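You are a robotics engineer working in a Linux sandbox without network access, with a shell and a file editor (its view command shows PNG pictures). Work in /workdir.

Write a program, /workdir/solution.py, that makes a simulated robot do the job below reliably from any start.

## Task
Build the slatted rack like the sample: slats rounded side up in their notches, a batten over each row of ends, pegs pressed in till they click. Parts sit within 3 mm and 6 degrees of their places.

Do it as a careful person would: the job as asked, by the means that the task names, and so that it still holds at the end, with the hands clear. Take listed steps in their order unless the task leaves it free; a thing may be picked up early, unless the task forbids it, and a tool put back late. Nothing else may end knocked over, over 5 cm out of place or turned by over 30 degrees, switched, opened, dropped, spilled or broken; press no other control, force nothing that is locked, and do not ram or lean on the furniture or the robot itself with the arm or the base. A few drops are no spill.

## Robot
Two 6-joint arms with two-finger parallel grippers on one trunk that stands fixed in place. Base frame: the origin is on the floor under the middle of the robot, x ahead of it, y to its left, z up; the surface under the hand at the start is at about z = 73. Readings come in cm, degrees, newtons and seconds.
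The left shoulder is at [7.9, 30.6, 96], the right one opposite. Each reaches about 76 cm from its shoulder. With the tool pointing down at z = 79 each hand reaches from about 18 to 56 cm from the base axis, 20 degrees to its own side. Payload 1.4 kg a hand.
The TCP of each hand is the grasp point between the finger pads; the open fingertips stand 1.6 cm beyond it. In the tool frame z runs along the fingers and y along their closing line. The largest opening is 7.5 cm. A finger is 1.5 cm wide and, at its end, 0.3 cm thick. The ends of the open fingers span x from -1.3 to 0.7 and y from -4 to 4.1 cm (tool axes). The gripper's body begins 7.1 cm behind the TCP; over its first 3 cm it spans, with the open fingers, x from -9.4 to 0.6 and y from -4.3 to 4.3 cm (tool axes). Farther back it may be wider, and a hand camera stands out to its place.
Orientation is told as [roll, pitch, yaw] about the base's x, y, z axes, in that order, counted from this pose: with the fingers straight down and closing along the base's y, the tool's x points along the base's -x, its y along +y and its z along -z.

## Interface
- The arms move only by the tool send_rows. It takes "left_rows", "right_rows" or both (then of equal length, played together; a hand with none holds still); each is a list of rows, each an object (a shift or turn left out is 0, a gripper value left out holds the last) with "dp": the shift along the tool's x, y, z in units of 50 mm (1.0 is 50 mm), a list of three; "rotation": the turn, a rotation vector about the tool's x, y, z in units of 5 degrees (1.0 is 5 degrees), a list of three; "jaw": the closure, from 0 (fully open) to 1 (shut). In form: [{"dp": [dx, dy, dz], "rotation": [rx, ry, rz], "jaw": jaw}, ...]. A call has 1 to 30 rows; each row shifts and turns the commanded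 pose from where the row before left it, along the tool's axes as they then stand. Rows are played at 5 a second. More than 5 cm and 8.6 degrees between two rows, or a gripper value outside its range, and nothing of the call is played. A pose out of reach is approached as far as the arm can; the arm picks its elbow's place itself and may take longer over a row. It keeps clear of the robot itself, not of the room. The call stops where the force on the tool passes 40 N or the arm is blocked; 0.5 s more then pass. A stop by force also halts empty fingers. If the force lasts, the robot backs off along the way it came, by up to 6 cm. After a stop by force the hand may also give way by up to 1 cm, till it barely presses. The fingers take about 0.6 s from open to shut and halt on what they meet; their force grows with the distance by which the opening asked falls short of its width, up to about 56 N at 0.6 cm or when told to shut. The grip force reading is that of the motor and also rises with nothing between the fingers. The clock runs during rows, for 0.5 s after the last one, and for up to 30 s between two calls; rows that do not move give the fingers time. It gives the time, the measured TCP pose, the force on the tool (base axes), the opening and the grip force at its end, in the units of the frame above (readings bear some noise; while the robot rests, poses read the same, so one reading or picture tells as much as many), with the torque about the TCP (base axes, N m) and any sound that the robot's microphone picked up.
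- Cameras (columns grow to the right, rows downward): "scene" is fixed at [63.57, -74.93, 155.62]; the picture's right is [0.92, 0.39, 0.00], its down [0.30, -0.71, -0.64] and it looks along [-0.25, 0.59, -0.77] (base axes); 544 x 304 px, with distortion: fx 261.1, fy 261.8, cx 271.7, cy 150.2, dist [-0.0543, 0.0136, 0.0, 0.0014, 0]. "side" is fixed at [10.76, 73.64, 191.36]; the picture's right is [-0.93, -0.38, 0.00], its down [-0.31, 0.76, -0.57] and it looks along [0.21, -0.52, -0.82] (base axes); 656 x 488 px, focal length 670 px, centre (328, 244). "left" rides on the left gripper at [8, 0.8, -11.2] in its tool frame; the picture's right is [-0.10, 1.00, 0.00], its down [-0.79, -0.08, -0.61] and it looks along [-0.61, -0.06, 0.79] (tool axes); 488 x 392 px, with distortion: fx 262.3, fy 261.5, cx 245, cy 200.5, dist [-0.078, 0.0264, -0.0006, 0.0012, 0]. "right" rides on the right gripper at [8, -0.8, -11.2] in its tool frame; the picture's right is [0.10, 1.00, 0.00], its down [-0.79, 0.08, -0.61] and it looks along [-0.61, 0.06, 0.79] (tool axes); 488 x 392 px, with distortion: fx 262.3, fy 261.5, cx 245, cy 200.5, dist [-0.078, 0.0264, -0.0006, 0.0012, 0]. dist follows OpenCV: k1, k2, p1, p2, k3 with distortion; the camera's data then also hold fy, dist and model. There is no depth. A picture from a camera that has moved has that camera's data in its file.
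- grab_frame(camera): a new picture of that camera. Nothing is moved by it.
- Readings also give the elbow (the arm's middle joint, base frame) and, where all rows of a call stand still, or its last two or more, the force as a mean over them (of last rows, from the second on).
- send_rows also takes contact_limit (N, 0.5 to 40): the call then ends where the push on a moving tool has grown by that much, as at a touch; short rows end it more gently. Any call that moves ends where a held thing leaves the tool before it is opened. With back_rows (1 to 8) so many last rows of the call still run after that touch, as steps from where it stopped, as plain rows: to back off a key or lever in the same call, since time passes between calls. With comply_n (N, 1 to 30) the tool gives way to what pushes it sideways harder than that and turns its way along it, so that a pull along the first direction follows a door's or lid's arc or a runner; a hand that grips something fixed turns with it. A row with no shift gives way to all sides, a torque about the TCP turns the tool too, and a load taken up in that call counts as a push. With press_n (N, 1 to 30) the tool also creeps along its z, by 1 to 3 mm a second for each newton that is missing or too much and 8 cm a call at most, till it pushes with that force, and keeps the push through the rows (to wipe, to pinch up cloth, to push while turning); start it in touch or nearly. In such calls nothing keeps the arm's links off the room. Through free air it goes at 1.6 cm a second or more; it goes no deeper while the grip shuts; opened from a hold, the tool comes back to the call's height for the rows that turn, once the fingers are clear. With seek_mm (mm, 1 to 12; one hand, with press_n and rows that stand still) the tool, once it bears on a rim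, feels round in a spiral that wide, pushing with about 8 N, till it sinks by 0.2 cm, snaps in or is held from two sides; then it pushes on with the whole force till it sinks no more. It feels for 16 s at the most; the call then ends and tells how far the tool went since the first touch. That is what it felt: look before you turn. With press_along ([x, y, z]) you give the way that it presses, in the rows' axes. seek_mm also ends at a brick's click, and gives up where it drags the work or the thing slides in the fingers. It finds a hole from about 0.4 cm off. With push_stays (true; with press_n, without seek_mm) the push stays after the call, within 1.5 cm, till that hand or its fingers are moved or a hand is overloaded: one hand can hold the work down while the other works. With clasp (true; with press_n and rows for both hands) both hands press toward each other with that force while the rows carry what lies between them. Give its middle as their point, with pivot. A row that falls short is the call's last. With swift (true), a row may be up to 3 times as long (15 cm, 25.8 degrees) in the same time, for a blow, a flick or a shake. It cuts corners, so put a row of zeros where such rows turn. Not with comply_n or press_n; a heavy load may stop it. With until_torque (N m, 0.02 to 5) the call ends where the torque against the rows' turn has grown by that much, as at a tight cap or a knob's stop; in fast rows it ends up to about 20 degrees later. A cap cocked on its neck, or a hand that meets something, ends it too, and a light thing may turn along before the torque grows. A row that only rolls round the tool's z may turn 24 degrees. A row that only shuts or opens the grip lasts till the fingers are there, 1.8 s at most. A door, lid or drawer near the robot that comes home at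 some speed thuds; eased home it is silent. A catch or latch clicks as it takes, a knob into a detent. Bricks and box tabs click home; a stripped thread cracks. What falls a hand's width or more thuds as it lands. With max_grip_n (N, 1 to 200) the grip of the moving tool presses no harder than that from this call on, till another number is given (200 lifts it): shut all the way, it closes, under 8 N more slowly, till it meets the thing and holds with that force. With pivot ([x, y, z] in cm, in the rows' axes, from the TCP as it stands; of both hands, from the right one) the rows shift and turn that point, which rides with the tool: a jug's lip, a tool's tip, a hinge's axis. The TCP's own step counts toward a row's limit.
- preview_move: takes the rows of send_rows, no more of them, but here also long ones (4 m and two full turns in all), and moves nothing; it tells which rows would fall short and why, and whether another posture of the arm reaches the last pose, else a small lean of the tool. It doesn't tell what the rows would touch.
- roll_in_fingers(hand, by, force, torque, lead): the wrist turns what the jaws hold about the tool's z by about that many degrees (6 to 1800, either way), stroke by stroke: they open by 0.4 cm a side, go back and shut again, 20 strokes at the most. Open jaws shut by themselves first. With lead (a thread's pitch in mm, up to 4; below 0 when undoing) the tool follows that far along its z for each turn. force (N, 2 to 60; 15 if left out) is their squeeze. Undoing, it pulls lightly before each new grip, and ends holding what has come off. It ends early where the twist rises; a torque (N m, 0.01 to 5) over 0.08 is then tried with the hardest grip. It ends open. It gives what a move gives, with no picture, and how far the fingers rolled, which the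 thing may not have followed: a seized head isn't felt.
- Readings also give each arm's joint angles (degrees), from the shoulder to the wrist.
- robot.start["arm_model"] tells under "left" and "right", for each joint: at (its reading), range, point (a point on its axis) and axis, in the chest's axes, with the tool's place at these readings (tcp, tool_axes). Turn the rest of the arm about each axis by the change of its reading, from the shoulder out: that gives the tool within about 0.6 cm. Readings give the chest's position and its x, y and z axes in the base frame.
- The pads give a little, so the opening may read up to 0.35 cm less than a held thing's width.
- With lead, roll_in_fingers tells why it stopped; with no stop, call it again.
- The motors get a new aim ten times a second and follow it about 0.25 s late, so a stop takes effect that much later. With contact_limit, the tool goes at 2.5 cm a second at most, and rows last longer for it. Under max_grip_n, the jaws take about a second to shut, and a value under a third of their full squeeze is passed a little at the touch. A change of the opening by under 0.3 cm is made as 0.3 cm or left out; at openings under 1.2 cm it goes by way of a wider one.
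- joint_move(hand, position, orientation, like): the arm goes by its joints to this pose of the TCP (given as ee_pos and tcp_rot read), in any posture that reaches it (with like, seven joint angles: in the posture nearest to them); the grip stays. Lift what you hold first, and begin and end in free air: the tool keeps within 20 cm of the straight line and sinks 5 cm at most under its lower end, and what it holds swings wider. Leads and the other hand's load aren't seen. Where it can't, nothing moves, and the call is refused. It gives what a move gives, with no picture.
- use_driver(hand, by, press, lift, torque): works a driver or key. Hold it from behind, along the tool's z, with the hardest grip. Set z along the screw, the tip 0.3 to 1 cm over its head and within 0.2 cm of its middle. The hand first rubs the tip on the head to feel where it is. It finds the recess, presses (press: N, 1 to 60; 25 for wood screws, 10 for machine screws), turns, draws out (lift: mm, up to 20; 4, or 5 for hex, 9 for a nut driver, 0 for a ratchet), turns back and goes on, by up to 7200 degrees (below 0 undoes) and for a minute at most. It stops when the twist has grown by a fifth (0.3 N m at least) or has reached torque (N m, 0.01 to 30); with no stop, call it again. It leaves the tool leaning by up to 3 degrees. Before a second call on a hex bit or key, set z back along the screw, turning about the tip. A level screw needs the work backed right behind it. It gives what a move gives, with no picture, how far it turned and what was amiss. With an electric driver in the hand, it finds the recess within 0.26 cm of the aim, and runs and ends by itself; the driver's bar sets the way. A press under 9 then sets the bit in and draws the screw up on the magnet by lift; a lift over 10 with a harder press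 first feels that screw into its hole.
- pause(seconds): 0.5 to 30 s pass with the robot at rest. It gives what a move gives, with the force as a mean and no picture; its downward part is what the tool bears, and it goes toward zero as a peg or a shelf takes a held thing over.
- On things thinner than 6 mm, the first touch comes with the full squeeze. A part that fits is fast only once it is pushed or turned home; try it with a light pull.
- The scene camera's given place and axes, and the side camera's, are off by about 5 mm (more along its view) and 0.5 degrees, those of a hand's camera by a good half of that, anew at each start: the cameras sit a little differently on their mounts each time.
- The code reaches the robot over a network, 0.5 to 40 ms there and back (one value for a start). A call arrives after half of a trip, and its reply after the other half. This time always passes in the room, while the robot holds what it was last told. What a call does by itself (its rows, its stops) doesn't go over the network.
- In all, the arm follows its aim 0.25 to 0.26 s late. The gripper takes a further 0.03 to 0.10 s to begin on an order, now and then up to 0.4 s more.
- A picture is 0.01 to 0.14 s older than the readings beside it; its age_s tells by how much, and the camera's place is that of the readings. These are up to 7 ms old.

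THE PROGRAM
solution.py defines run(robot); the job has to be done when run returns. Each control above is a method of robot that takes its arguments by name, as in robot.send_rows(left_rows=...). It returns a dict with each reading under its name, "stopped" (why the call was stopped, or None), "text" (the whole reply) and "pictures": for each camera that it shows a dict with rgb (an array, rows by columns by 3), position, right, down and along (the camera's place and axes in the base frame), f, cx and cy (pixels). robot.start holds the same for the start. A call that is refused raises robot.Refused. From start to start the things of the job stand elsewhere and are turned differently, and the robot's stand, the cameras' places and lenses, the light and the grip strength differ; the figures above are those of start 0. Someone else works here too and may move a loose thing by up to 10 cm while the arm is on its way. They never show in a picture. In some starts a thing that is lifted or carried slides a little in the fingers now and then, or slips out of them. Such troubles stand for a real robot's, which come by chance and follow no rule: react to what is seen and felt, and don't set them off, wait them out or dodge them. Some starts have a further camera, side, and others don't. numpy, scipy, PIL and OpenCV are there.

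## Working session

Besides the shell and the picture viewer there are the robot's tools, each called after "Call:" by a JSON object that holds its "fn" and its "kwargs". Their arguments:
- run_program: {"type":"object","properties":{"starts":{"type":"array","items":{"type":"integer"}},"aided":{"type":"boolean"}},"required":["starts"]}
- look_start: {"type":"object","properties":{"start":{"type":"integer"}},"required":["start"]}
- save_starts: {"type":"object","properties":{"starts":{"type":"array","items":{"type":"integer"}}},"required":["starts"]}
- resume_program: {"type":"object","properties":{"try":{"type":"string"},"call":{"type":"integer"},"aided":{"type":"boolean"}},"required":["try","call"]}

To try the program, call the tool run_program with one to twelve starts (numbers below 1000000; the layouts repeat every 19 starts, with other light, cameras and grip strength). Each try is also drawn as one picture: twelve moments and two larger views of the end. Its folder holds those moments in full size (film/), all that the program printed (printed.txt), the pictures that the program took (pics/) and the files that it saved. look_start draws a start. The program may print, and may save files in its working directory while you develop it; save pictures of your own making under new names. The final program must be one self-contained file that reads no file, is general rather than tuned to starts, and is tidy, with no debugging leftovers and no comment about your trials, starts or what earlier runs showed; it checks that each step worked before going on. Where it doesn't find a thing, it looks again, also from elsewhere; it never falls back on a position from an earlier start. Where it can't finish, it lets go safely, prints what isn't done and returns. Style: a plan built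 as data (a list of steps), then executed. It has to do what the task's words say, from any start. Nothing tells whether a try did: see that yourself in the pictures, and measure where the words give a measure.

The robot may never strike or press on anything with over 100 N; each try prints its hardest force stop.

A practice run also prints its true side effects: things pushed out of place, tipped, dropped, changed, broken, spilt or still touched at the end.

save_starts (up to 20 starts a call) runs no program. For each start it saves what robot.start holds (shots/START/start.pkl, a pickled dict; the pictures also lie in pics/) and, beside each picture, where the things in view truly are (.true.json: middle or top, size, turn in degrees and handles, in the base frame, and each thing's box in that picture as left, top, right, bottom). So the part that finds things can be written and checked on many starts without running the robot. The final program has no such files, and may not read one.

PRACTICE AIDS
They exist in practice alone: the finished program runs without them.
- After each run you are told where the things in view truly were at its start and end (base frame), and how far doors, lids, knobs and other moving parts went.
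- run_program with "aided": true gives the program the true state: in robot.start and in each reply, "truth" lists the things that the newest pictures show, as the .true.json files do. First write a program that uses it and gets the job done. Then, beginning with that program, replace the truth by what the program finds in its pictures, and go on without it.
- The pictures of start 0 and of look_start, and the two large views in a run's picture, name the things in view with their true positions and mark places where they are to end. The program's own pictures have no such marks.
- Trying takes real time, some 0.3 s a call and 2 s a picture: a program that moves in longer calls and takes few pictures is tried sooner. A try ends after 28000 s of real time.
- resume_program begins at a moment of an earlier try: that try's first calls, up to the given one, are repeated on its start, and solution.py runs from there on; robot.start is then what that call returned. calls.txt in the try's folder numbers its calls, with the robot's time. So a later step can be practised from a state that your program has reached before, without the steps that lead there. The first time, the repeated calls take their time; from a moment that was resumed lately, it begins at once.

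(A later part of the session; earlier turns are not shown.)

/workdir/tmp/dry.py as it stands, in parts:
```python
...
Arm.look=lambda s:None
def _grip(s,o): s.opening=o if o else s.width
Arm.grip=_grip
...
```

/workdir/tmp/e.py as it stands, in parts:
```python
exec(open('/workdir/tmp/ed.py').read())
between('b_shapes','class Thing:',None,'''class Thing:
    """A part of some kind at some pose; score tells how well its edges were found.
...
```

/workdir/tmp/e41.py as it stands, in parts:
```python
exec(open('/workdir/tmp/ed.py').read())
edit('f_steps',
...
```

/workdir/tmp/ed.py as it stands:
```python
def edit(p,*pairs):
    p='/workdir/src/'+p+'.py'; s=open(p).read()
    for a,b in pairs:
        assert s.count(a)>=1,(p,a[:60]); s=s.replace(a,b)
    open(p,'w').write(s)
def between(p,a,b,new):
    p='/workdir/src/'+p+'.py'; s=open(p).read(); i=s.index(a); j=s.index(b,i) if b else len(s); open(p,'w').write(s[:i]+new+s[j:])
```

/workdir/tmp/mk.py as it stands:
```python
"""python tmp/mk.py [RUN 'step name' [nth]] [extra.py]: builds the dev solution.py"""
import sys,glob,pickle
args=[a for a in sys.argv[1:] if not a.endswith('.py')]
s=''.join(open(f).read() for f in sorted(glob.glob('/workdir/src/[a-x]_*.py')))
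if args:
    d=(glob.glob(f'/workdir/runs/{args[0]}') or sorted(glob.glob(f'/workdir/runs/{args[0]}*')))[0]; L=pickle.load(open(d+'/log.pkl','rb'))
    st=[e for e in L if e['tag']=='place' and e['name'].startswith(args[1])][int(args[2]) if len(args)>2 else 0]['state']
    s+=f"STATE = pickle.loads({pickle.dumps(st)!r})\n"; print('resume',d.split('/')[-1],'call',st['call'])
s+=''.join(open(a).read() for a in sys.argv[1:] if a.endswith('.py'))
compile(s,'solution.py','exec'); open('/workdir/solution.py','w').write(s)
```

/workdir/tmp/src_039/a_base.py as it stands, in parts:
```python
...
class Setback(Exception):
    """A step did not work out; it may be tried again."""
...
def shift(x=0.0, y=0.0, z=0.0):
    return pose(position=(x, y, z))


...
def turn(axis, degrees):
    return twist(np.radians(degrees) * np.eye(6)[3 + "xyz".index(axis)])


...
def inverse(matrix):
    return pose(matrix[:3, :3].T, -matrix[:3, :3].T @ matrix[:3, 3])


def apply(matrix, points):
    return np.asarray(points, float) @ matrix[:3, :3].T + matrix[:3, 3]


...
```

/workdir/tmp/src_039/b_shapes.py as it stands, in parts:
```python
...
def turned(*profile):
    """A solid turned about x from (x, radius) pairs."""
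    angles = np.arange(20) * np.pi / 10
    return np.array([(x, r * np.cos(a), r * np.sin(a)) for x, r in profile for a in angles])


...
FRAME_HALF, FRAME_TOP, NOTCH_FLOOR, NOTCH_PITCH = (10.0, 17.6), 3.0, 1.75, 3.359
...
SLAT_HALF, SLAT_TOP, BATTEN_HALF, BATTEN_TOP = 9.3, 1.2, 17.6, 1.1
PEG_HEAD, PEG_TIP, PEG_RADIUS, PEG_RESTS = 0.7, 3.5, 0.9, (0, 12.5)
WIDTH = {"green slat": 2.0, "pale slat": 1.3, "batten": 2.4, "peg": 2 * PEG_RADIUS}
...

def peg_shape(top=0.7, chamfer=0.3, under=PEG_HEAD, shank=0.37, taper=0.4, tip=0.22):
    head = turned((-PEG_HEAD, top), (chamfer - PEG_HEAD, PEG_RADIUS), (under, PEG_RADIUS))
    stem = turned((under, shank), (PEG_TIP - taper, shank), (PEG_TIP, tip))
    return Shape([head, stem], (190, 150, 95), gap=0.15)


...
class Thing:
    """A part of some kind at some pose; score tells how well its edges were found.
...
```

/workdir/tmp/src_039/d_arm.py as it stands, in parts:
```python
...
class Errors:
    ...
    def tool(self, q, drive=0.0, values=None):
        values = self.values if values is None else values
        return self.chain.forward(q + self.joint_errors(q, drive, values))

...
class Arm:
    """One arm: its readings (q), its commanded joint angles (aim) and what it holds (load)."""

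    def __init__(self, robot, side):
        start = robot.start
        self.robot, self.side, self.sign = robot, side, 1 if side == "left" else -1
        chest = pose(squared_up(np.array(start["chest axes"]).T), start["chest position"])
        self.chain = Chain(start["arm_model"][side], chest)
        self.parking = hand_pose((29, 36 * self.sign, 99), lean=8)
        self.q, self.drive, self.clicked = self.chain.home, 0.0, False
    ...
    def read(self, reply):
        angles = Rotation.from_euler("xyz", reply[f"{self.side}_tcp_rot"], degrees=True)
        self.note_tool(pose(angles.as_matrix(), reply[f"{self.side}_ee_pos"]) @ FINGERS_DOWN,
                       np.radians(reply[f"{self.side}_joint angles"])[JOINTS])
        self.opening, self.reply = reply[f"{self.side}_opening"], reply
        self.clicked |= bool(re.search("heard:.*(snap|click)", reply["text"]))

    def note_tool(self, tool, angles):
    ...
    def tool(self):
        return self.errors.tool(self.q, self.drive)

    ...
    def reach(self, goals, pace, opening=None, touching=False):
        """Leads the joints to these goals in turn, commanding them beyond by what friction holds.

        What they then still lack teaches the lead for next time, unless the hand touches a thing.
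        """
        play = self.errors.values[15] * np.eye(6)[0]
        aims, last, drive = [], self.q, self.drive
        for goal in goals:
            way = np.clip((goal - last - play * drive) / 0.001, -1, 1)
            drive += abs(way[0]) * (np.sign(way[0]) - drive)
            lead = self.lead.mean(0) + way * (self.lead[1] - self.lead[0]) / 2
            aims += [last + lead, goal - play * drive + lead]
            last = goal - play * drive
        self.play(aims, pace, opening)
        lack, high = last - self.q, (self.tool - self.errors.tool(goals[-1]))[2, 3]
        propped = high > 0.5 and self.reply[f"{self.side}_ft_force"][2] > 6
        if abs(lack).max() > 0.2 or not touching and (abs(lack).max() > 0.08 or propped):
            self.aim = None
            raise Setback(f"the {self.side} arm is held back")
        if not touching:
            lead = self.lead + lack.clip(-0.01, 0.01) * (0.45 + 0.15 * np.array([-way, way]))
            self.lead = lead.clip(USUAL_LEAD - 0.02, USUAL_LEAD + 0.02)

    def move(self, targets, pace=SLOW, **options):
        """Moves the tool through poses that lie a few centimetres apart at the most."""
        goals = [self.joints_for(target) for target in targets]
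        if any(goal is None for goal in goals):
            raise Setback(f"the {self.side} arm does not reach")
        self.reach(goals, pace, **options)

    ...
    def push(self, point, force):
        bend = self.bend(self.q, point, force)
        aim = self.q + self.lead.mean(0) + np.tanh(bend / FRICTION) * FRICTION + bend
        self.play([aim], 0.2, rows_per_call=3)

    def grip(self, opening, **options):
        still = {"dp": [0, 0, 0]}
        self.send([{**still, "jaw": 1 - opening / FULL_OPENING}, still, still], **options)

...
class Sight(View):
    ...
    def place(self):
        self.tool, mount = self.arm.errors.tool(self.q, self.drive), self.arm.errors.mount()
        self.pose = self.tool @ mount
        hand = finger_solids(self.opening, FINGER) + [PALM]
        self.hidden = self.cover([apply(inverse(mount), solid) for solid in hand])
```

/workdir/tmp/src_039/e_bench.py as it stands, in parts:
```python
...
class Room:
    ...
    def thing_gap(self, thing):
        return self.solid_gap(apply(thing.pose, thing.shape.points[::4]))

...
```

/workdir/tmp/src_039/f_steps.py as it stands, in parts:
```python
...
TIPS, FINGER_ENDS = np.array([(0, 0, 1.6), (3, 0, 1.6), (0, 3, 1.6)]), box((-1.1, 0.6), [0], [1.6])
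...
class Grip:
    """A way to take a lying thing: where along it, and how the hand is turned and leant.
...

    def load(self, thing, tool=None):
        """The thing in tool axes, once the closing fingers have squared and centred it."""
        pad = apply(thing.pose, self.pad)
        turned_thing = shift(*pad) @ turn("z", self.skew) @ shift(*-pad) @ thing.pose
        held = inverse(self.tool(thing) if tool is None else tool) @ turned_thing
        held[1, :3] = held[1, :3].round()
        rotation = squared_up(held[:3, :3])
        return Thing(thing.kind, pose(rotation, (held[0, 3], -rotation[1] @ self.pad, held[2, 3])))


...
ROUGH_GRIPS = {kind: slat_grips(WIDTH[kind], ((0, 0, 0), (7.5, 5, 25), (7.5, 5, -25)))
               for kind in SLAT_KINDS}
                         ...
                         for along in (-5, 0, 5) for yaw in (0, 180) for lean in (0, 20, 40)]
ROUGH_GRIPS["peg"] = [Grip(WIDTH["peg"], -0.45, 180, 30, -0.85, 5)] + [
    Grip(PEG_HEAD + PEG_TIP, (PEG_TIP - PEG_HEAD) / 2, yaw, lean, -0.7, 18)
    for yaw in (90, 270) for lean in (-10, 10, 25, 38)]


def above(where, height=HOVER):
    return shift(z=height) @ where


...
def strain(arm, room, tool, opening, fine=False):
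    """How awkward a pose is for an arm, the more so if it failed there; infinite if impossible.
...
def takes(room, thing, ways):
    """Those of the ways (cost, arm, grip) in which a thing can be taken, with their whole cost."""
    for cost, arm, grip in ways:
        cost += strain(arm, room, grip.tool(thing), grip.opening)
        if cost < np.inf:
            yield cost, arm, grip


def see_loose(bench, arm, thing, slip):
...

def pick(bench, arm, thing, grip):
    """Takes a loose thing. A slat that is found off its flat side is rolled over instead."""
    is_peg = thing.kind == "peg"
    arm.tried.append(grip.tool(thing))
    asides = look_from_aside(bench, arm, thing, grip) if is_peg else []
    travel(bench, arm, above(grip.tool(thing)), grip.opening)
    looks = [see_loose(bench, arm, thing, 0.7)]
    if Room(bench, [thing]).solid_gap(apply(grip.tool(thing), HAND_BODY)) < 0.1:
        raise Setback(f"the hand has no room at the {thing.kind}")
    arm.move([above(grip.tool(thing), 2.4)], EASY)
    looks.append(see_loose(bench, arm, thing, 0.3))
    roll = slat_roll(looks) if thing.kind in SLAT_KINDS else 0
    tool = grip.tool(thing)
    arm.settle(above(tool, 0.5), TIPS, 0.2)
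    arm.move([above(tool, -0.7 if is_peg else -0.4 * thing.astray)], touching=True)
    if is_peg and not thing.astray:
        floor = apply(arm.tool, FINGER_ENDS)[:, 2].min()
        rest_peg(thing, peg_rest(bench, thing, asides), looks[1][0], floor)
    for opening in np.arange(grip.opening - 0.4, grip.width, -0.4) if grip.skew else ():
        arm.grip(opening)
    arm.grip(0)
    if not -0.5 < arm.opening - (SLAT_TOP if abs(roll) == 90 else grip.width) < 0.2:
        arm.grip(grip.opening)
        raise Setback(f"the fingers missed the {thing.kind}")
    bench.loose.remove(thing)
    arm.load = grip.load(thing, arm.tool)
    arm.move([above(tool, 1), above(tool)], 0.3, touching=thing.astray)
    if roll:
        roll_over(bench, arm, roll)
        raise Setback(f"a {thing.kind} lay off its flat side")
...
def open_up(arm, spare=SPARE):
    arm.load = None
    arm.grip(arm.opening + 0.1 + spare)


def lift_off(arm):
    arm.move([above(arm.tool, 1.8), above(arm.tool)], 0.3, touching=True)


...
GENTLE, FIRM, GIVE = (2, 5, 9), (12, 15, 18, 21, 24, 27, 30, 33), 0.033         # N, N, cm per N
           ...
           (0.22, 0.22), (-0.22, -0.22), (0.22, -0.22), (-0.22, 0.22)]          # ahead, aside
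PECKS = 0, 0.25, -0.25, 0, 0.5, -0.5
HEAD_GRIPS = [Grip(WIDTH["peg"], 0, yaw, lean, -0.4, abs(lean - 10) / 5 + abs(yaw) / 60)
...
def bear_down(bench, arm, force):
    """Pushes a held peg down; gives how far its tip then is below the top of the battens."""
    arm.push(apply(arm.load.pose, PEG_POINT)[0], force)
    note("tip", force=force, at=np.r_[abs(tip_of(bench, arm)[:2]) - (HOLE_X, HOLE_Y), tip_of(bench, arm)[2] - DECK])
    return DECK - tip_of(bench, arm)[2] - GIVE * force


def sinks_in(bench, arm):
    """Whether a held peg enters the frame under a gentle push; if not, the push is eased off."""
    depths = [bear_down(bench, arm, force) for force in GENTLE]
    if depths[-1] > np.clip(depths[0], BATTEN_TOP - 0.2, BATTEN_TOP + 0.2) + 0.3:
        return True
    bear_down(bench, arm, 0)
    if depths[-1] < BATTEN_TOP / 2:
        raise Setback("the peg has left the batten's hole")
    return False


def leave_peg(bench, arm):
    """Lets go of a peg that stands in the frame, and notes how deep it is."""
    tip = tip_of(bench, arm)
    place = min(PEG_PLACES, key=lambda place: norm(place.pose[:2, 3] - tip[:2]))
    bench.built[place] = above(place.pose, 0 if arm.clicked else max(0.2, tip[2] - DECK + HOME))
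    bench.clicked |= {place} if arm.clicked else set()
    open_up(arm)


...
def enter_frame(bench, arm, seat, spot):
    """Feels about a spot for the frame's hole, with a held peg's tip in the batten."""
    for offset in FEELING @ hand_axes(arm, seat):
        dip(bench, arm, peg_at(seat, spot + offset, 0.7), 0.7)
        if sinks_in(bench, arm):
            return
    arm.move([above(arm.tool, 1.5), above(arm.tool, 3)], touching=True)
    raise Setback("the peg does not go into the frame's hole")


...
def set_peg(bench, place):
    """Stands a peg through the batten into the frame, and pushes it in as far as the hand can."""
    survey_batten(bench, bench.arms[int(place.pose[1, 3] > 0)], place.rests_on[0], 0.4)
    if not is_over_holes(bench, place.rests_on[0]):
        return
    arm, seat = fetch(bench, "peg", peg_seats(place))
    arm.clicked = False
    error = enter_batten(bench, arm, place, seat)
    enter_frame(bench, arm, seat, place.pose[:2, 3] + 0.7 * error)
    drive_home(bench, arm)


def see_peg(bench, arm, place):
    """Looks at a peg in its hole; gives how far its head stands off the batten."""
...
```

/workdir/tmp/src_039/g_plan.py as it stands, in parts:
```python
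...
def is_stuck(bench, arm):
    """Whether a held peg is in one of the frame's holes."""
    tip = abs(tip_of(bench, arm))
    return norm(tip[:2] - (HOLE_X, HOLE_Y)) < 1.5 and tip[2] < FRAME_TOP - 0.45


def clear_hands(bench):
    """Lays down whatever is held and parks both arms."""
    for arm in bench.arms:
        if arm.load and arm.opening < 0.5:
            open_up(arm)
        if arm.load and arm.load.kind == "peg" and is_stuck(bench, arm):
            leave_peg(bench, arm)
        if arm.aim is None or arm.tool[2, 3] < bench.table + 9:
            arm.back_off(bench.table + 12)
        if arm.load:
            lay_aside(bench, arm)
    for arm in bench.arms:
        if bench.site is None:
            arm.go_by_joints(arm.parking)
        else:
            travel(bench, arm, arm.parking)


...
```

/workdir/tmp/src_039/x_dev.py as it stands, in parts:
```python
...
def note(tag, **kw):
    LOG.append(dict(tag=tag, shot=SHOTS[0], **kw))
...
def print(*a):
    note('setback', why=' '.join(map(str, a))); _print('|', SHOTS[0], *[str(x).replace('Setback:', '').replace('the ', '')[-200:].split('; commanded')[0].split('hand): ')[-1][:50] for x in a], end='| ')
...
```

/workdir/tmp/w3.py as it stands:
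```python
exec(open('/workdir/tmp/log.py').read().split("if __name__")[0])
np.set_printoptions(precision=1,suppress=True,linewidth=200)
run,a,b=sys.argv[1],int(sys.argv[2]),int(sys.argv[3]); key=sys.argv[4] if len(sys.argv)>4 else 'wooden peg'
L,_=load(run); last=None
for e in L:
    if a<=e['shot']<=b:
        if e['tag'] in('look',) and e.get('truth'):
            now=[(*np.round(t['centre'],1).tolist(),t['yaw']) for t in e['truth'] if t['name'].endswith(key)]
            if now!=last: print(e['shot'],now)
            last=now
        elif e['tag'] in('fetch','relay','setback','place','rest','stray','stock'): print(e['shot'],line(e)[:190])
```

```bash
cd /workdir && cat > tmp/e1.py <<'EOF'
exec(open('/workdir/tmp/ed.py').read())
edit('b_shapes',
('PEG_HEAD, PEG_TIP, PEG_RADIUS, PEG_RESTS = 0.7, 3.5, 0.9, (0, 12.5)','PEG_HEAD, PEG_TIP, PEG_RADIUS, PEG_SHANK, PEG_RESTS = 0.7, 3.5, 0.9, 0.37, (0, 12.5)'),
('''def peg_shape(top=0.7, chamfer=0.3, under=PEG_HEAD, shank=0.37, taper=0.4, tip=0.22):
    head = turned((-PEG_HEAD, top), (chamfer - PEG_HEAD, PEG_RADIUS), (under, PEG_RADIUS))
    stem = turned((under, shank), (PEG_TIP - taper, shank), (PEG_TIP, tip))
''','''def peg_shape():
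    head = turned((-PEG_HEAD, 0.7), (0.3 - PEG_HEAD, PEG_RADIUS), (PEG_HEAD, PEG_RADIUS))
    stem = turned((PEG_HEAD, PEG_SHANK), (PEG_TIP - 0.4, PEG_SHANK), (PEG_TIP, 0.22))
'''))
edit('f_steps',
('''    def load(self, thing, tool=None):
        """The thing in tool axes, once the closing fingers have squared and centred it."""
        pad = apply(thing.pose, self.pad)
        turned_thing = shift(*pad) @ turn("z", self.skew) @ shift(*-pad) @ thing.pose
        held = inverse(self.tool(thing) if tool is None else tool) @ turned_thing
''','''    def swung(self, thing, share=1):
        """The thing as the closing fingers turn it."""
        pad = apply(thing.pose, self.pad)
        swing = shift(*pad) @ turn("z", share * self.skew) @ shift(*-pad)
        return Thing(thing.kind, swing @ thing.pose)

    def load(self, thing, tool=None):
        """The thing in tool axes, once the closing fingers have squared and centred it."""
        held = inverse(self.tool(thing) if tool is None else tool) @ self.swung(thing).pose
'''),
('''ROUGH_GRIPS["peg"] = [Grip(WIDTH["peg"], -0.45, 180, 30, -0.85, 5)] + [
    Grip(PEG_HEAD + PEG_TIP, (PEG_TIP - PEG_HEAD) / 2, yaw, lean, -0.7, 18)
    for yaw in (90, 270) for lean in (-10, 10, 25, 38)]
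''','''ROUGH_GRIPS["peg"] = [Grip(WIDTH["peg"], -0.45, 180, 30, -0.85, 5)]
ROUGH_GRIPS["peg"] += [Grip(PEG_HEAD + PEG_TIP, (PEG_TIP - PEG_HEAD) / 2, yaw, lean, -0.7, 18)
                       for yaw in (90, 270) for lean in (-10, 10, 25, 38)]
ROUGH_GRIPS["peg"] += [Grip(2 * PEG_SHANK, 2.1, yaw, lean, -0.65, 21)
                       for yaw, lean in ((0, -30), (0, -10), (0, 10), (180, 30))]
'''),
('''        cost += strain(arm, room, grip.tool(thing), grip.opening)
        if cost < np.inf:
''','''        cost += strain(arm, room, grip.tool(thing), grip.opening)
        if grip.skew and cost < np.inf:
            cost += 30 * any(room.thing_gap(grip.swung(thing, s)) < 1 for s in (0.4, 0.8, 1.2))
        if cost < np.inf:
'''),
('''    for opening in np.arange(grip.opening - 0.4, grip.width, -0.4) if grip.skew else ():
        arm.grip(opening)
    arm.grip(0)
''','''    if grip.skew:
        arm.grip(0, max_grip_n=3)
    arm.grip(0, max_grip_n=200)
'''),
('PECKS = 0, 0.25, -0.25, 0, 0.5, -0.5','PECKS = 0, 0.25, -0.25, 0, 0.5, -0.5, 0.75'),
)
between('f_steps','def sinks_in(','def leave_peg(','''def sinks_in(bench, arm):
    """Whether a held peg enters the frame under a gentle push, which is then eased off."""
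    first, *_, pushed, eased = [bear_down(bench, arm, force) for force in (*GENTLE, 0)]
    if pushed < BATTEN_TOP / 2:
        raise Setback("the peg has left the batten's hole")
    return max(pushed, eased) > np.clip(first, BATTEN_TOP - 0.2, BATTEN_TOP + 0.2) + 0.3


def comes_free(arm, lift):
    """Lifts a held peg a little; tells whether the frame did not hold on to it."""
    arm.move([above(arm.tool, lift)], touching=True)
    note("pull", lift=lift, force=arm.reply[f"{arm.side}_ft_force"])
    return arm.reply[f"{arm.side}_ft_force"][2] > -3.5


''')
edit('f_steps',('''        if sinks_in(bench, arm):
            return
    arm.move([above(arm.tool, 1.5), above(arm.tool, 3)], touching=True)
    raise Setback("the peg does not go into the frame's hole")
''','''        if sinks_in(bench, arm) or not comes_free(arm, 0.45):
            return
    if comes_free(arm, 1):
        lift_off(arm)
        raise Setback("the peg does not go into the frame's hole")
'''))
edit('g_plan',
('''    """Whether a held peg is in one of the frame's holes."""''','''    """Whether a held peg is so deep at one of the frame's holes that it may be in it."""'''),
('tip[2] < FRAME_TOP - 0.45','tip[2] < FRAME_TOP + 0.2'),
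('arm.opening < 0.5:','arm.opening < 0.25:'))
EOF
python tmp/e1.py; grep -n "def send\|def grip" -A4 src/x_dev.py src/d_arm.py | head -40; cat src/x_dev.py | head -64
```

```text
src/x_dev.py:17:def send(self, rows, **options):
src/x_dev.py-18-    try: _send(self, rows, **options)
src/x_dev.py-19-    finally:
src/x_dev.py-20-        r = self.reply; text = [l for l in r['text'].split('\n') if not l.startswith(('left_', 'right_', 'chest', 'clock', 'stops so far'))]
src/x_dev.py-21-        note('send', side=self.side, rows=len(rows), clock=r['clock'], q=self.q, aim=self.aim, tool=self.tool, opening=self.opening, force=r[self.side + '_ft_force'], text=text, truth=r.get('truth'))
--
src/d_arm.py:166:    def send(self, rows, **options):
src/d_arm.py-167-        self.read(self.robot.send_rows(**{f"{self.side}_rows": rows}, **options))
src/d_arm.py-168-        if self.reply["stopped"] or re.search("out of reach|short", self.reply["text"]):
src/d_arm.py-169-            self.aim = None
src/d_arm.py-170-            raise Setback(self.reply["stopped"] or f"the {self.side} arm fell short")
--
src/d_arm.py:247:    def grip(self, opening, **options):
src/d_arm.py-248-        still = {"dp": [0, 0, 0]}
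src/d_arm.py-249-        self.send([{**still, "jaw": 1 - opening / FULL_OPENING}, still, still], **options)
src/d_arm.py-250-
src/d_arm.py-251-    def go_by_joints(self, tool):
import pickle, time, traceback
LOG, SHOTS = [], [0]
def note(tag, **kw):
    LOG.append(dict(tag=tag, shot=SHOTS[0], **kw))
def dump():
    pickle.dump(LOG, open('log.pkl', 'wb'))
_look, _fit, _send, _reach = Arm.look, fit, Arm.send, Arm.reach
def look(self):
    s = _look(self); SHOTS[0] += 1; s.number = SHOTS[0]
    note('look', real=time.time(), side=self.side, q=s.q, drive=s.drive, opening=s.opening, truth=self.reply.get('truth'))
    return s
def fit(views, thing, others, doubt, reach, riders=()):
    v = views[0]; seen = _fit(views, thing, others, doubt, reach, riders)
    note('fit', number=v.number, side=v.arm.side, view=v.pose, mount=v.arm.errors.mount(), opening=v.opening, kind=thing.kind, guess=thing.pose, pose=seen.pose,
         score=seen.score, certainty=seen.certainty, others=[(o.kind, o.pose) for o in others], doubt=doubt, reach=reach, riders=[(o.kind, o.pose) for o in riders])
    return seen
def send(self, rows, **options):
    try: _send(self, rows, **options)
    finally:
        r = self.reply; text = [l for l in r['text'].split('\n') if not l.startswith(('left_', 'right_', 'chest', 'clock', 'stops so far'))]
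        note('send', side=self.side, rows=len(rows), clock=r['clock'], q=self.q, aim=self.aim, tool=self.tool, opening=self.opening, force=r[self.side + '_ft_force'], text=text, truth=r.get('truth'))
def reach(self, goals, pace, opening=None, touching=False):
    q0 = self.q; _reach(self, goals, pace, opening, touching)
    note('reach', side=self.side, q0=q0, goal=goals[-1], q=self.q, drive=self.drive, lead=self.lead.copy(), pace=pace, touching=touching, miss=self.tool[:3, 3] - self.errors.tool(goals[-1])[:3, 3])
Arm.look, Arm.send, Arm.reach = look, send, reach
CALLS, STATE = [0], None
class Counting:
    def __init__(self, robot): self.robot, self.start, self.Refused = robot, robot.start, robot.Refused
    def __getattr__(self, name):
        def call(**kw):
            CALLS[0] += 1; return getattr(self.robot, name)(**kw)
        return call
def state_of(b):
    return dict(call=CALLS[0], arms=[(a.errors.values, a.lead.copy(), a.drive) for a in b.arms], frame=b.frame.pose, built={p.name: w for p, w in b.built.items()}, loose=[(t.kind, t.pose) for t in b.loose], table=b.table, outline=b.outline, clicked=[p.name for p in b.clicked], site=b.site)
_Bench, _stock, _run, _print = Bench, take_stock, run, print
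def Bench(robot):
    b = _Bench(robot)
    if STATE:
        named = {p.name: p for p in PLACES}
        for a, (values, lead, drive) in zip(b.arms, STATE['arms']): a.errors.values, a.lead, a.drive = values, lead, drive
        b.frame, b.built = Thing('frame', STATE['frame']), {named[n]: w for n, w in STATE['built'].items()}
        b.clicked = {named[n] for n in STATE.get('clicked', [])}
        b.loose, b.table, b.outline = [Thing(*t) for t in STATE['loose']], STATE['table'], STATE['outline']
        b.site = STATE.get('site', STATE['frame'])
    return b
def take_stock(bench):
    _stock(bench)
    note('stock', table=bench.table, clutter=bench.clutter, things=[(t.kind, t.pose, t.score, t.astray) for t in bench.things()], errors=[a.errors.values for a in bench.arms])
    _print(f'[stock {SHOTS[0]}: {len(bench.loose)}+{len(bench.built)}]', end=' ')
def logged(step):
    def call(bench, *what):
        note('place', name=step.__name__ + ' ' + what[0].name, state=state_of(bench)); step(bench, *what); pass
    call.__name__ = step.__name__; return call
for _name in {step[0].__name__ for step in PLAN}: globals()[_name] = logged(globals()[_name])
PLAN = [(globals()[step.__name__], *what) for step, *what in PLAN]
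def print(*a):
    note('setback', why=' '.join(map(str, a))); _print('|', SHOTS[0], *[str(x).replace('Setback:', '').replace('the ', '')[-200:].split('; commanded')[0].split('hand): ')[-1][:50] for x in a], end='| ')
def run(robot):
    note('start', start=robot.start); CALLS[0] = STATE['call'] if STATE else 0
    try: _run(Counting(robot))
    except Exception: _print(traceback.format_exc()[-900:])
    finally: dump()
```

```bash
cd /workdir && python tmp/mk.py 039_start18 "seat_slat slat 9 from the right"
```

```text
resume 039_start18 call 206
```

Call:
{"fn": "resume_program", "kwargs": {"try": "039_start18", "call": 206, "aided": true}}

```text
start 18: the program ran to its end; ended at 2019 s after 922 calls; force stops 1, the hardest at 40 N; side effects: sl peg0 is still touched; picture: runs/040_start18/film.png
truly, at the start (base frame, cm): notched rack frame middle [52.2, 0.8, 74.5], turned -95.0 degrees; wide green slat middle [51.5, 27.5, 73.6], turned -89.0 degrees; narrow pale slat middle [33.3, 28.8, 73.6], turned 37.0 degrees; narrow pale slat middle [56.7, 39.5, 73.6], turned -88.0 degrees; narrow pale slat middle [51.0, 32.9, 73.6], turned -95.0 degrees; wide green slat middle [38.3, -34.3, 73.6], turned -2.0 degrees; narrow pale slat middle [55.1, 23.4, 73.6], turned 88.0 degrees; narrow pale slat middle [62.4, -31.5, 73.6], turned 75.0 degrees; narrow pale slat middle [55.5, -20.0, 73.6], turned 89.0 degrees; wide green slat middle [54.8, -44.5, 73.6], turned 71.0 degrees; dark batten middle [31.6, 1.8, 73.5], turned -90.0 degrees; dark batten middle [36.8, -2.3, 73.5], turned -92.0 degrees; wooden peg middle [26.1, -27.4, 73.9], turned -151.0 degrees; wooden peg middle [44.3, -31.4, 73.9], turned 176.0 degrees; wooden peg middle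 [31.1, -46.5, 73.7], turned -154.0 degrees; wooden peg middle [25.1, -6.0, 73.5], turned -179.0 degrees
truly, at the end (base frame, cm): notched rack frame middle [50.3, 1.2, 74.5], turned -98.0 degrees; wide green slat middle [50.4, 1.1, 75.4], turned -98.0 degrees; narrow pale slat middle [50.9, 4.5, 75.4], turned 82.0 degrees; narrow pale slat middle [51.8, 11.1, 75.4], turned -98.0 degrees; narrow pale slat middle [51.3, 7.8, 75.4], turned -98.0 degrees; wide green slat middle [52.2, 14.4, 75.4], turned 82.0 degrees; narrow pale slat middle [49.9, -2.2, 75.4], turned 82.0 degrees; narrow pale slat middle [49.0, -8.8, 75.4], turned 82.0 degrees; narrow pale slat middle [49.4, -5.4, 75.4], turned 82.0 degrees; wide green slat middle [48.5, -12.1, 75.4], turned 82.0 degrees; dark batten middle [41.9, 2.4, 76.6], turned -98.0 degrees; dark batten middle [58.7, 0.0, 76.6], turned -98.0 degrees; wooden peg middle [29.3, 35.9, 96.4], turned 162.0 degrees; wooden peg middle [56.6, -16.1, 76.4], turned -69.0 degrees; wooden peg middle [39.6, -13.7, 76.3], turned -125.0 degrees; wooden peg middle [44.1, 18.5, 76.4], turned 129.0 degrees
[stock 20: 7+8] | 105  force on tool passed its limit at 40 N (readings a| [stock 125: 1+14] | 129  peg is not where it was| [stock 149: 1+14] | 149  a standing peg lies where fingers cannot take it| [stock 169: 1+14] | 172  peg is not where it was| [stock 192: 1+14] | 195  peg is not where it was| [stock 215: 1+14] | 218  peg is not where it was| [stock 238: 0+14] | 239  no part can be brought to its place| [stock 259: 1+14] | 262  peg is not where it was| | 264 Not done: draw_rack_near (rack), set_peg (far left|
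```

```bash
cd /workdir; python tmp/w3.py 040_start18 20 130 2>/dev/null | grep -v "rest top\|place name=seat\|lay_batten" | cut -c1-170 | head -64
```

```text
20 [(26.1, -27.4, 73.9, -151.0), (44.3, -31.4, 73.9, 176.0), (31.1, -46.5, 73.7, -154.0), (25.1, -6.0, 73.5, -179.0)]
20 stock
20 relay side=right cost=11.71 direct=None yaw=180 lean=22 skew=0 at=[37.69, -34.32, 72.97] to=[40.0, 26.0, 73.11] heading=-120.0
23 fetch side=left cost=1.46 least=1.46 along=4 yaw=180 lean=22 at=[39.97, 26.25, 73.47] lane=0
30 fetch side=right cost=2.65 least=2.65 along=-10.5 yaw=0 lean=20 at=[36.03, -2.2, 73.1] lane=0
53 fetch side=right cost=0.8 least=0.8 along=10.5 yaw=180 lean=20 at=[30.88, 1.88, 73.17] lane=0
60 place name=set_peg near right peg
61 fetch side=right cost=0.71 least=0.48 along=-0.45 yaw=180 lean=-39 at=[32.11, -45.82, 73.64] lane=0
65 [(26.1, -27.4, 73.9, -151.0), (44.3, -31.4, 73.9, 176.0), (30.7, -46.5, 77.7, -147.0), (25.1, -6.0, 73.5, -179.0)]
66 [(26.1, -27.4, 73.9, -151.0), (44.3, -31.4, 73.9, 176.0), (42.4, -15.0, 81.7, -124.0), (25.1, -6.0, 73.5, -179.0)]
67 [(26.1, -27.4, 73.9, -151.0), (44.3, -31.4, 73.9, 176.0), (42.2, -14.7, 79.9, -123.0), (25.1, -6.0, 73.5, -179.0)]
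68 [(26.1, -27.4, 73.9, -151.0), (44.3, -31.4, 73.9, 176.0), (38.7, -6.3, 85.3, -159.0), (25.1, -6.0, 73.5, -179.0)]
69 [(26.1, -27.4, 73.9, -151.0), (44.3, -31.4, 73.9, 176.0), (42.5, -14.6, 81.9, -123.0), (25.1, -6.0, 73.5, -179.0)]
70 [(26.1, -27.4, 73.9, -151.0), (44.3, -31.4, 73.9, 176.0), (42.5, -14.6, 79.9, -123.0), (25.1, -6.0, 73.5, -179.0)]
70 place name=set_peg near left peg
71 [(26.1, -27.4, 73.9, -151.0), (44.3, -31.4, 73.9, 176.0), (42.2, -14.7, 76.3, -121.0), (25.1, -6.0, 73.5, -179.0)]
71 relay side=left cost=1.46 direct=24.59 yaw=180 lean=-10 skew=0 at=[25.5, -6.85, 73.94] to=[36.0, 2.0, 74.07] heading=30.0
75 [(26.1, -27.4, 73.9, -151.0), (44.3, -31.4, 73.9, 176.0), (42.2, -14.7, 76.3, -121.0), (25.1, -6.0, 77.8, -180.0)]
75 fetch side=left cost=0.46 least=0.46 along=-0.45 yaw=180 lean=-39 at=[35.95, 2.08, 74.48] lane=0
76 [(26.1, -27.4, 73.9, -151.0), (44.3, -31.4, 73.9, 176.0), (42.2, -14.7, 76.3, -121.0), (37.8, 2.8, 73.7, 83.0)]
79 [(26.1, -27.4, 73.9, -151.0), (44.3, -31.4, 73.9, 176.0), (42.2, -14.7, 76.3, -121.0), (37.8, 2.7, 77.8, 95.0)]
80 [(26.1, -27.4, 73.9, -151.0), (44.3, -31.4, 73.9, 176.0), (42.2, -14.7, 76.3, -121.0), (44.6, 18.2, 81.8, 135.0)]
81 [(26.1, -27.4, 73.9, -151.0), (44.3, -31.4, 73.9, 176.0), (42.2, -14.7, 76.3, -121.0), (44.5, 18.0, 79.9, 135.0)]
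82 [(26.1, -27.4, 73.9, -151.0), (44.3, -31.4, 73.9, 176.0), (42.2, -14.7, 76.3, -121.0), (42.8, 4.9, 86.6, 177.0)]
83 [(26.1, -27.4, 73.9, -151.0), (44.3, -31.4, 73.9, 176.0), (42.2, -14.7, 76.3, -121.0), (44.4, 17.8, 81.7, 133.0)]
84 [(26.1, -27.4, 73.9, -151.0), (44.3, -31.4, 73.9, 176.0), (42.2, -14.7, 76.3, -121.0), (44.6, 17.8, 79.9, 133.0)]
84 place name=lay_out_peg far left peg
84 relay side=right cost=9.29 direct=None yaw=90 lean=-10 skew=0 at=[26.67, -26.62, 73.81] to=[28.0, 14.0, 74.07] heading=-90.0
85 [(26.1, -27.4, 73.9, -151.0), (44.3, -31.4, 73.9, 176.0), (42.2, -14.7, 76.3, -121.0), (44.9, 17.7, 76.4, 132.0)]
88 [(26.3, -27.2, 78.5, -124.0), (44.3, -31.4, 73.9, 176.0), (42.2, -14.7, 76.3, -121.0), (44.9, 17.7, 76.4, 132.0)]
88 fetch side=left cost=0.0 least=0 along=-0.45 yaw=180 lean=-39 at=[28.14, 14.21, 74.71] lane=9.0
88 place name=lay_out_peg far right peg
88 relay side=right cost=1.0 direct=None yaw=180 lean=-10 skew=0 at=[44.93, -31.44, 73.97] to=[40.0, -22.0, 74.07] heading=120.0
89 [(28.6, 12.2, 73.7, -144.0), (44.3, -31.4, 73.9, 176.0), (42.2, -14.7, 76.3, -121.0), (44.9, 17.7, 76.4, 132.0)]
92 [(28.6, 12.2, 73.7, -144.0), (44.2, -31.4, 77.7, -113.0), (42.2, -14.7, 76.3, -121.0), (44.9, 17.7, 76.4, 132.0)]
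92 fetch side=right cost=0.0 least=0 along=-0.45 yaw=180 lean=-39 at=[39.86, -21.98, 74.13] lane=9.0
92 place name=draw_rack_near rack
93 [(28.6, 12.2, 73.7, -144.0), (39.3, -20.9, 73.7, 172.0), (42.2, -14.7, 76.3, -121.0), (44.9, 17.7, 76.4, 132.0)]
94 [(28.6, 12.2, 73.7, -144.0), (39.3, -20.9, 73.7, 172.0), (34.7, -13.5, 76.3, -123.0), (38.1, 18.9, 76.4, 131.0)]
94 place name=set_peg far right peg
95 fetch side=right cost=0.55 least=0.55 along=-0.45 yaw=180 lean=-39 at=[39.86, -21.98, 74.13] lane=0
99 [(28.6, 12.2, 73.7, -144.0), (39.4, -20.9, 77.5, 171.0), (34.7, -13.5, 76.3, -123.0), (38.1, 18.9, 76.4, 131.0)]
100 [(28.6, 12.2, 73.7, -144.0), (51.7, -15.4, 81.6, -67.0), (34.7, -13.5, 76.3, -123.0), (38.1, 18.9, 76.4, 131.0)]
101 [(28.6, 12.2, 73.7, -144.0), (51.9, -15.1, 79.7, -67.0), (34.7, -13.5, 76.3, -123.0), (38.1, 18.9, 76.4, 131.0)]
101 place name=set_peg far left peg
102 [(28.6, 12.2, 73.7, -144.0), (51.8, -15.3, 76.4, -67.0), (34.7, -13.5, 76.3, -123.0), (38.1, 18.9, 76.4, 131.0)]
102 fetch side=left cost=1.14 least=1.14 along=-0.45 yaw=180 lean=-39 at=[28.14, 14.21, 74.71] lane=0
105 setback why=Setback: stopped in row 1 (left hand): the force on the tool passed its limit at 40 N (the readings are from after the stop); the commanded pose is now th
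106 [(29.1, 35.9, 96.4, 155.0), (51.8, -15.3, 76.4, -67.0), (34.7, -13.5, 76.3, -123.0), (38.1, 18.9, 76.4, 131.0)]
111 [(27.2, 41.8, 92.7, 165.0), (51.8, -15.3, 76.4, -67.0), (34.7, -13.5, 76.3, -123.0), (38.1, 18.9, 76.4, 131.0)]
112 [(42.3, 45.6, 94.4, 167.0), (51.8, -15.3, 76.4, -67.0), (34.7, -13.5, 76.3, -123.0), (38.1, 18.9, 76.4, 131.0)]
113 [(55.0, 33.2, 93.8, 160.0), (51.8, -15.3, 76.4, -67.0), (34.7, -13.5, 76.3, -123.0), (38.1, 18.9, 76.4, 131.0)]
114 [(40.1, 14.0, 94.2, 148.0), (51.8, -15.3, 76.4, -67.0), (34.7, -13.5, 76.3, -123.0), (38.1, 18.9, 76.4, 131.0)]
115 [(26.9, 13.2, 92.4, 146.0), (51.8, -15.3, 76.4, -67.0), (34.7, -13.5, 76.3, -123.0), (38.1, 18.9, 76.4, 131.0)]
116 [(29.1, 36.0, 96.5, 157.0), (51.8, -15.3, 76.4, -67.0), (34.7, -13.5, 76.3, -123.0), (38.1, 18.9, 76.4, 131.0)]
121 [(25.3, 51.7, 93.5, -167.0), (51.8, -15.3, 76.4, -67.0), (34.7, -13.5, 76.3, -123.0), (38.1, 18.9, 76.4, 131.0)]
122 [(53.0, 49.7, 93.7, 150.0), (51.8, -15.3, 76.4, -67.0), (34.7, -13.5, 76.3, -123.0), (38.1, 18.9, 76.4, 131.0)]
123 [(40.3, 29.9, 97.4, 159.0), (51.8, -15.3, 76.4, -67.0), (34.7, -13.5, 76.3, -123.0), (38.1, 18.9, 76.4, 131.0)]
124 [(36.1, 2.2, 95.4, 129.0), (51.8, -15.3, 76.4, -67.0), (34.7, -13.5, 76.3, -123.0), (38.1, 18.9, 76.4, 131.0)]
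125 [(24.0, 22.5, 91.6, 131.0), (51.8, -15.3, 76.4, -67.0), (34.7, -13.5, 76.3, -123.0), (38.1, 18.9, 76.4, 131.0)]
125 stock
125 place name=set_peg far left peg
126 [(37.1, 2.6, 86.9, 136.0), (51.8, -15.3, 76.4, -67.0), (34.7, -13.5, 76.3, -123.0), (38.1, 18.9, 76.4, 131.0)]
126 relay side=right cost=8.23 direct=None yaw=270 lean=-10 skew=0 at=[31.69, -38.26, 73.98] to=[28.0, 6.0, 74.07] heading=90.0
```

```bash
cd /workdir && python tmp/log.py 040_start18 list 103 106 send reach setback dip tip steer pull 2>/dev/null | sed 's/\["[a-z]* joints allow.*\]//' | cut -c1-220 | head -50
```

```text
103 send left 23 t1234.6 [27.93 15.09 79.87] o3.01 F[-0.3, 0.0, 2.0] 
103 reach left miss[-0.21  0.02 -0.18] want[-31.21   7.23  17.29 -18.18 -44.55  59.97] lack[ 0.22 -0.45 -0.23  0.21  0.09  0.09] 
104 send left 3 t1236.0 [28.07 14.28 77.33] o3.01 F[0.4, 0.7, 1.2] 
104 reach left miss[0.03 0.06 0.14] want[  2.46   7.37   1.28 -11.36   0.33   3.91] lack[-0.02  0.34  0.45 -1.32 -0.05  0.52] 
105 send left 8 t1238.2 [27.56 14.29 74.99] o3.01 F[0.9, -0.1, 0.2] 
105 reach left miss[-0.39  0.07 -0.18] want[ 0.16  6.35  1.05 -8.76  0.07  2.08] lack[-0.1  -0.32 -0.56  0.39 -0.1   0.02] 
105 send left 3 t1239.5 [28.04 14.17 75.23] o3.01 F[0.6, 0.3, -0.6] 
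105 reach left miss[ 0.1  -0.05  0.06] want[-0.1  -0.32 -0.56  0.39 -0.1   0.02] lack[-0.14 -0.05  0.1   0.14  0.24 -0.12] 
105 send left 6 t1241.2 [28.11 14.11 74.99] o3.01 F[-2.9, 2.7, 22.2] 
105 reach left miss[ 0.16 -0.11  1.02] want[-0.14  3.68 -0.47 -3.01  0.24 -0.12] lack[ 0.2   2.6  -0.07 -2.46  0.66 -0.11] touch
105 send left 3 t1242.2 [28.18 14.07 75.17] o1.62 F[0.7, 0.7, 2.6] 
105 setback why=Setback: stopped in row 1 (left hand): the force on the tool passed its limit at 40 N (the readings are from after the stop); the commanded pose is now the measured one
105 send left 22 t1250.4 [28.99 36.03 99.  ] o1.73 F[-0.3, -0.5, -1.4] 
105 reach left miss[-0.    0.03  0.  ] want[ -18.55  -15.15  -44.07   56.7    38.06 -113.03] lack[ 0.46  0.14 -0.1   0.13  0.34 -0.07] 
105 send right 2 t1252.2 [ 29.23 -35.95  98.65] o3.01 F[-1.5, 0.5, -1.5] 
105 reach right miss[ 0.24  0.05 -0.35] want[ 0.3   0.45  0.14 -0.29  0.18  0.25] lack[-0.23 -0.93  0.04  0.36  0.2  -0.04] 
105 send left 2 t1253.8 [28.95 36.04 98.91] o1.73 F[-1.8, 0.3, -1.0] 
105 reach left miss[-0.05  0.04 -0.09] want[ 0.46  0.11 -0.08  0.14  0.33 -0.16] lack[-0.05 -0.05 -0.15  0.06 -0.03  0.03] 
105 send right 3 t1255.7 [ 27.12 -42.08  95.23] o0.0 F[0.6, -0.8, 2.0] 
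105 reach right miss[ 0.12 -0.08  0.23] want[-14.02   4.54   4.28  -4.62   0.86  -4.13] lack[ 0.09 -0.3   0.82 -0.58 -0.07  0.09] 
106 send right 7 t1257.7 [ 41.85 -46.02  96.99] o0.0 F[-3.9, 1.1, -0.4] 
106 reach right miss[-0.14 -0.02 -0.01] want[  3.85  25.11 -35.78   1.51  -1.9    4.07] lack[ 0.06 -0.04  0.05 -0.34  0.16  0.07] 
```

```bash
cd /workdir && cat > tmp/p10.py <<'EOF'
exec(open('/workdir/tmp/log.py').read().split("if __name__")[0])
np.set_printoptions(precision=2,suppress=True,linewidth=200)
D=[];F=[];T=[]
for run in sorted(os.path.basename(r) for r in glob.glob('runs/039*')+glob.glob('runs/040*')+glob.glob('runs/037*')):
    L,_=load(run); S=[e for e in L if e['tag'] in('send','rest')]
    for i,e in enumerate(S[:-1]):
        if e['tag']=='rest' and S[i+1]['tag']=='send':
            a,b=S[i-1],S[i+1]; D.append(b['tool'][:3,3]-a['tool'][:3,3]); F.append((a['force'][2],b['force'][2])); T.append(b['clock']-a['clock'])
D=np.array(D);F=np.array(F)
print(len(D),D.mean(0),D.std(0),abs(D).max(0)); print(np.percentile(F,[0,10,25,50,75,90,100],axis=0).T); print(np.round(T[-8:],2),np.round(T[:8],2))
EOF
python tmp/p10.py
```

```text
73 [ 0.11 -0.03 -0.  ] [0.17 0.14 0.06] [0.62 0.47 0.19]
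[[ 2.1   3.12  4.9   6.2   9.1  14.26 30.3 ]
 [ 0.9   2.74  4.5   5.9   7.5  10.82 27.5 ]]
[1.5 1.4 1.5 1.5 1.5 1.5 1.6 1. ] [1.4 1.6 1.5 1.6 1.5 1.6 1.5 1.5]
```

```bash
cd /workdir && cat > tmp/e1.py <<'EOF'
exec(open('/workdir/tmp/ed.py').read())
edit('f_steps',
('''def pick(bench, arm, thing, grip):''','''def shuts_on(arm, load, width, gently=False):
    """Shuts the fingers on a load; opens them again unless they meet something of its width."""
    opening, arm.load = arm.opening, load
    if gently:
        arm.grip(0, max_grip_n=3)
    arm.grip(0, max_grip_n=200)
    if not -0.5 < arm.opening - width < 0.25:
        arm.load = None
        arm.grip(opening)
    return arm.load is not None


def pick(bench, arm, thing, grip):'''),
('''    if is_peg and not thing.astray:
        floor =''','''    if arm.lift > 10:
        arm.push(TIPS[0], 4)
    if is_peg and not thing.astray:
        floor ='''),
('''    if grip.skew:
        arm.grip(0, max_grip_n=3)
    arm.grip(0, max_grip_n=200)
    if not -0.5 < arm.opening - (SLAT_TOP if abs(roll) == 90 else grip.width) < 0.2:
        arm.grip(grip.opening)
        raise''','''    width = SLAT_TOP if abs(roll) == 90 else grip.width
    if not shuts_on(arm, grip.load(thing, arm.tool), width, gently=grip.skew):
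        raise'''),
('''    arm.grip(0)
    if abs(arm.opening - grip.width) > 0.4:
        del bench.built[place]
        arm.grip(grip.opening)
        raise Setback(f"the {place.name} is not in its hole")
    arm.load = Thing("peg", inverse(arm.tool) @ bench.frame.pose @ bench.built[place])
    arm.clicked = False
''','''    arm.clicked = False
    load = Thing("peg", inverse(arm.tool) @ bench.frame.pose @ bench.built[place])
    if not shuts_on(arm, load, grip.width):
        del bench.built[place]
        raise Setback(f"the {place.name} is not in its hole")
    arm.load.pose = inverse(arm.tool) @ bench.frame.pose @ bench.built[place]
'''),
('''    return arm.reply[f"{arm.side}_ft_force"][2] > -3.5''','''    return arm.lift > -3.5'''),
)
edit('d_arm',
('''        self.opening, self.reply = reply[f"{self.side}_opening"], reply
''','''        self.opening, self.reply = reply[f"{self.side}_opening"], reply
        self.lift = reply[f"{self.side}_ft_force"][2]
'''),
('''propped = high > 0.5 and self.reply[f"{self.side}_ft_force"][2] > 6''','''propped = high > 0.5 and self.lift > 6'''),
('''    """One arm: its readings (q), its commanded joint angles (aim) and what it holds (load)."""''',
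'''    """One arm: its joints as read (q) and as commanded (aim), its load, the upward force on it."""'''),
)
edit('g_plan',('''        if arm.load and arm.opening < 0.25:
            open_up(arm)
''','''        if arm.load:
            arm.grip(0, max_grip_n=200)
        if arm.load and arm.opening < 0.25:
            open_up(arm)
'''))
EOF
python tmp/e1.py; sed -i 's/\barm\.lift\b/arm.upthrust/g; s/self\.lift\b/self.upthrust/g' src/*.py; sed -i 's/def _grip(s,o): s.opening/def _grip(s,o,**k): s.opening/' tmp/dry.py; sed -n '/^def pick/,/^def see_load/p' src/f_steps.py; grep -n "lift" src/d_arm.py; OMP_NUM_THREADS=1 python tmp/dry.py 7 12
```

```text
def pick(bench, arm, thing, grip):
    """Takes a loose thing. A slat that is found off its flat side is rolled over instead."""
    is_peg = thing.kind == "peg"
    arm.tried.append(grip.tool(thing))
    asides = look_from_aside(bench, arm, thing, grip) if is_peg else []
    travel(bench, arm, above(grip.tool(thing)), grip.opening)
    looks = [see_loose(bench, arm, thing, 0.7)]
    if Room(bench, [thing]).solid_gap(apply(grip.tool(thing), HAND_BODY)) < 0.1:
        raise Setback(f"the hand has no room at the {thing.kind}")
    arm.move([above(grip.tool(thing), 2.4)], EASY)
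    looks.append(see_loose(bench, arm, thing, 0.3))
    roll = slat_roll(looks) if thing.kind in SLAT_KINDS else 0
    tool = grip.tool(thing)
    arm.settle(above(tool, 0.5), TIPS, 0.2)
    arm.move([above(tool, -0.7 if is_peg else -0.4 * thing.astray)], touching=True)
    if arm.upthrust > 10:
        arm.push(TIPS[0], 4)
    if is_peg and not thing.astray:
        floor = apply(arm.tool, FINGER_ENDS)[:, 2].min()
        rest_peg(thing, peg_rest(bench, thing, asides), looks[1][0], floor)
    width = SLAT_TOP if abs(roll) == 90 else grip.width
    if not shuts_on(arm, grip.load(thing, arm.tool), width, gently=grip.skew):
        raise Setback(f"the fingers missed the {thing.kind}")
    bench.loose.remove(thing)
    arm.load = grip.load(thing, arm.tool)
    arm.move([above(tool, 1), above(tool)], 0.3, touching=thing.astray)
    if roll:
        roll_over(bench, arm, roll)
        raise Setback(f"a {thing.kind} lay off its flat side")
    see_load(bench, arm, arm.look(), settled=False)


def see_load(bench, arm, sight, settled=True):
7 (15): [l42,25/8] (4) (2) (2) r30/5:32q104 r-30/8:17q71 P10:32q102 [r-10,0/26] [l-10,0/1] ~l-39/0 [r30,0/2] ~r-39/0 (9) r-39/1:28q76 l-39/1:30q66 (10) 31s
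12 (15): [l42,25/22] (9) (2) (2) (2) (2) r30/7:32q90 l30/7:32q90 [l10,0/2] ~l-39/0 [r-10,0/1] ~r-39/0 (11) r-39/1:27q67 l-39/1:27q67 (11) 25s
```

```bash
cd /workdir && cp -r src tmp/src_041 && python tmp/mk.py && python -c "import ast;ast.parse(open('solution.py').read())"
```

```text
(no output)
```

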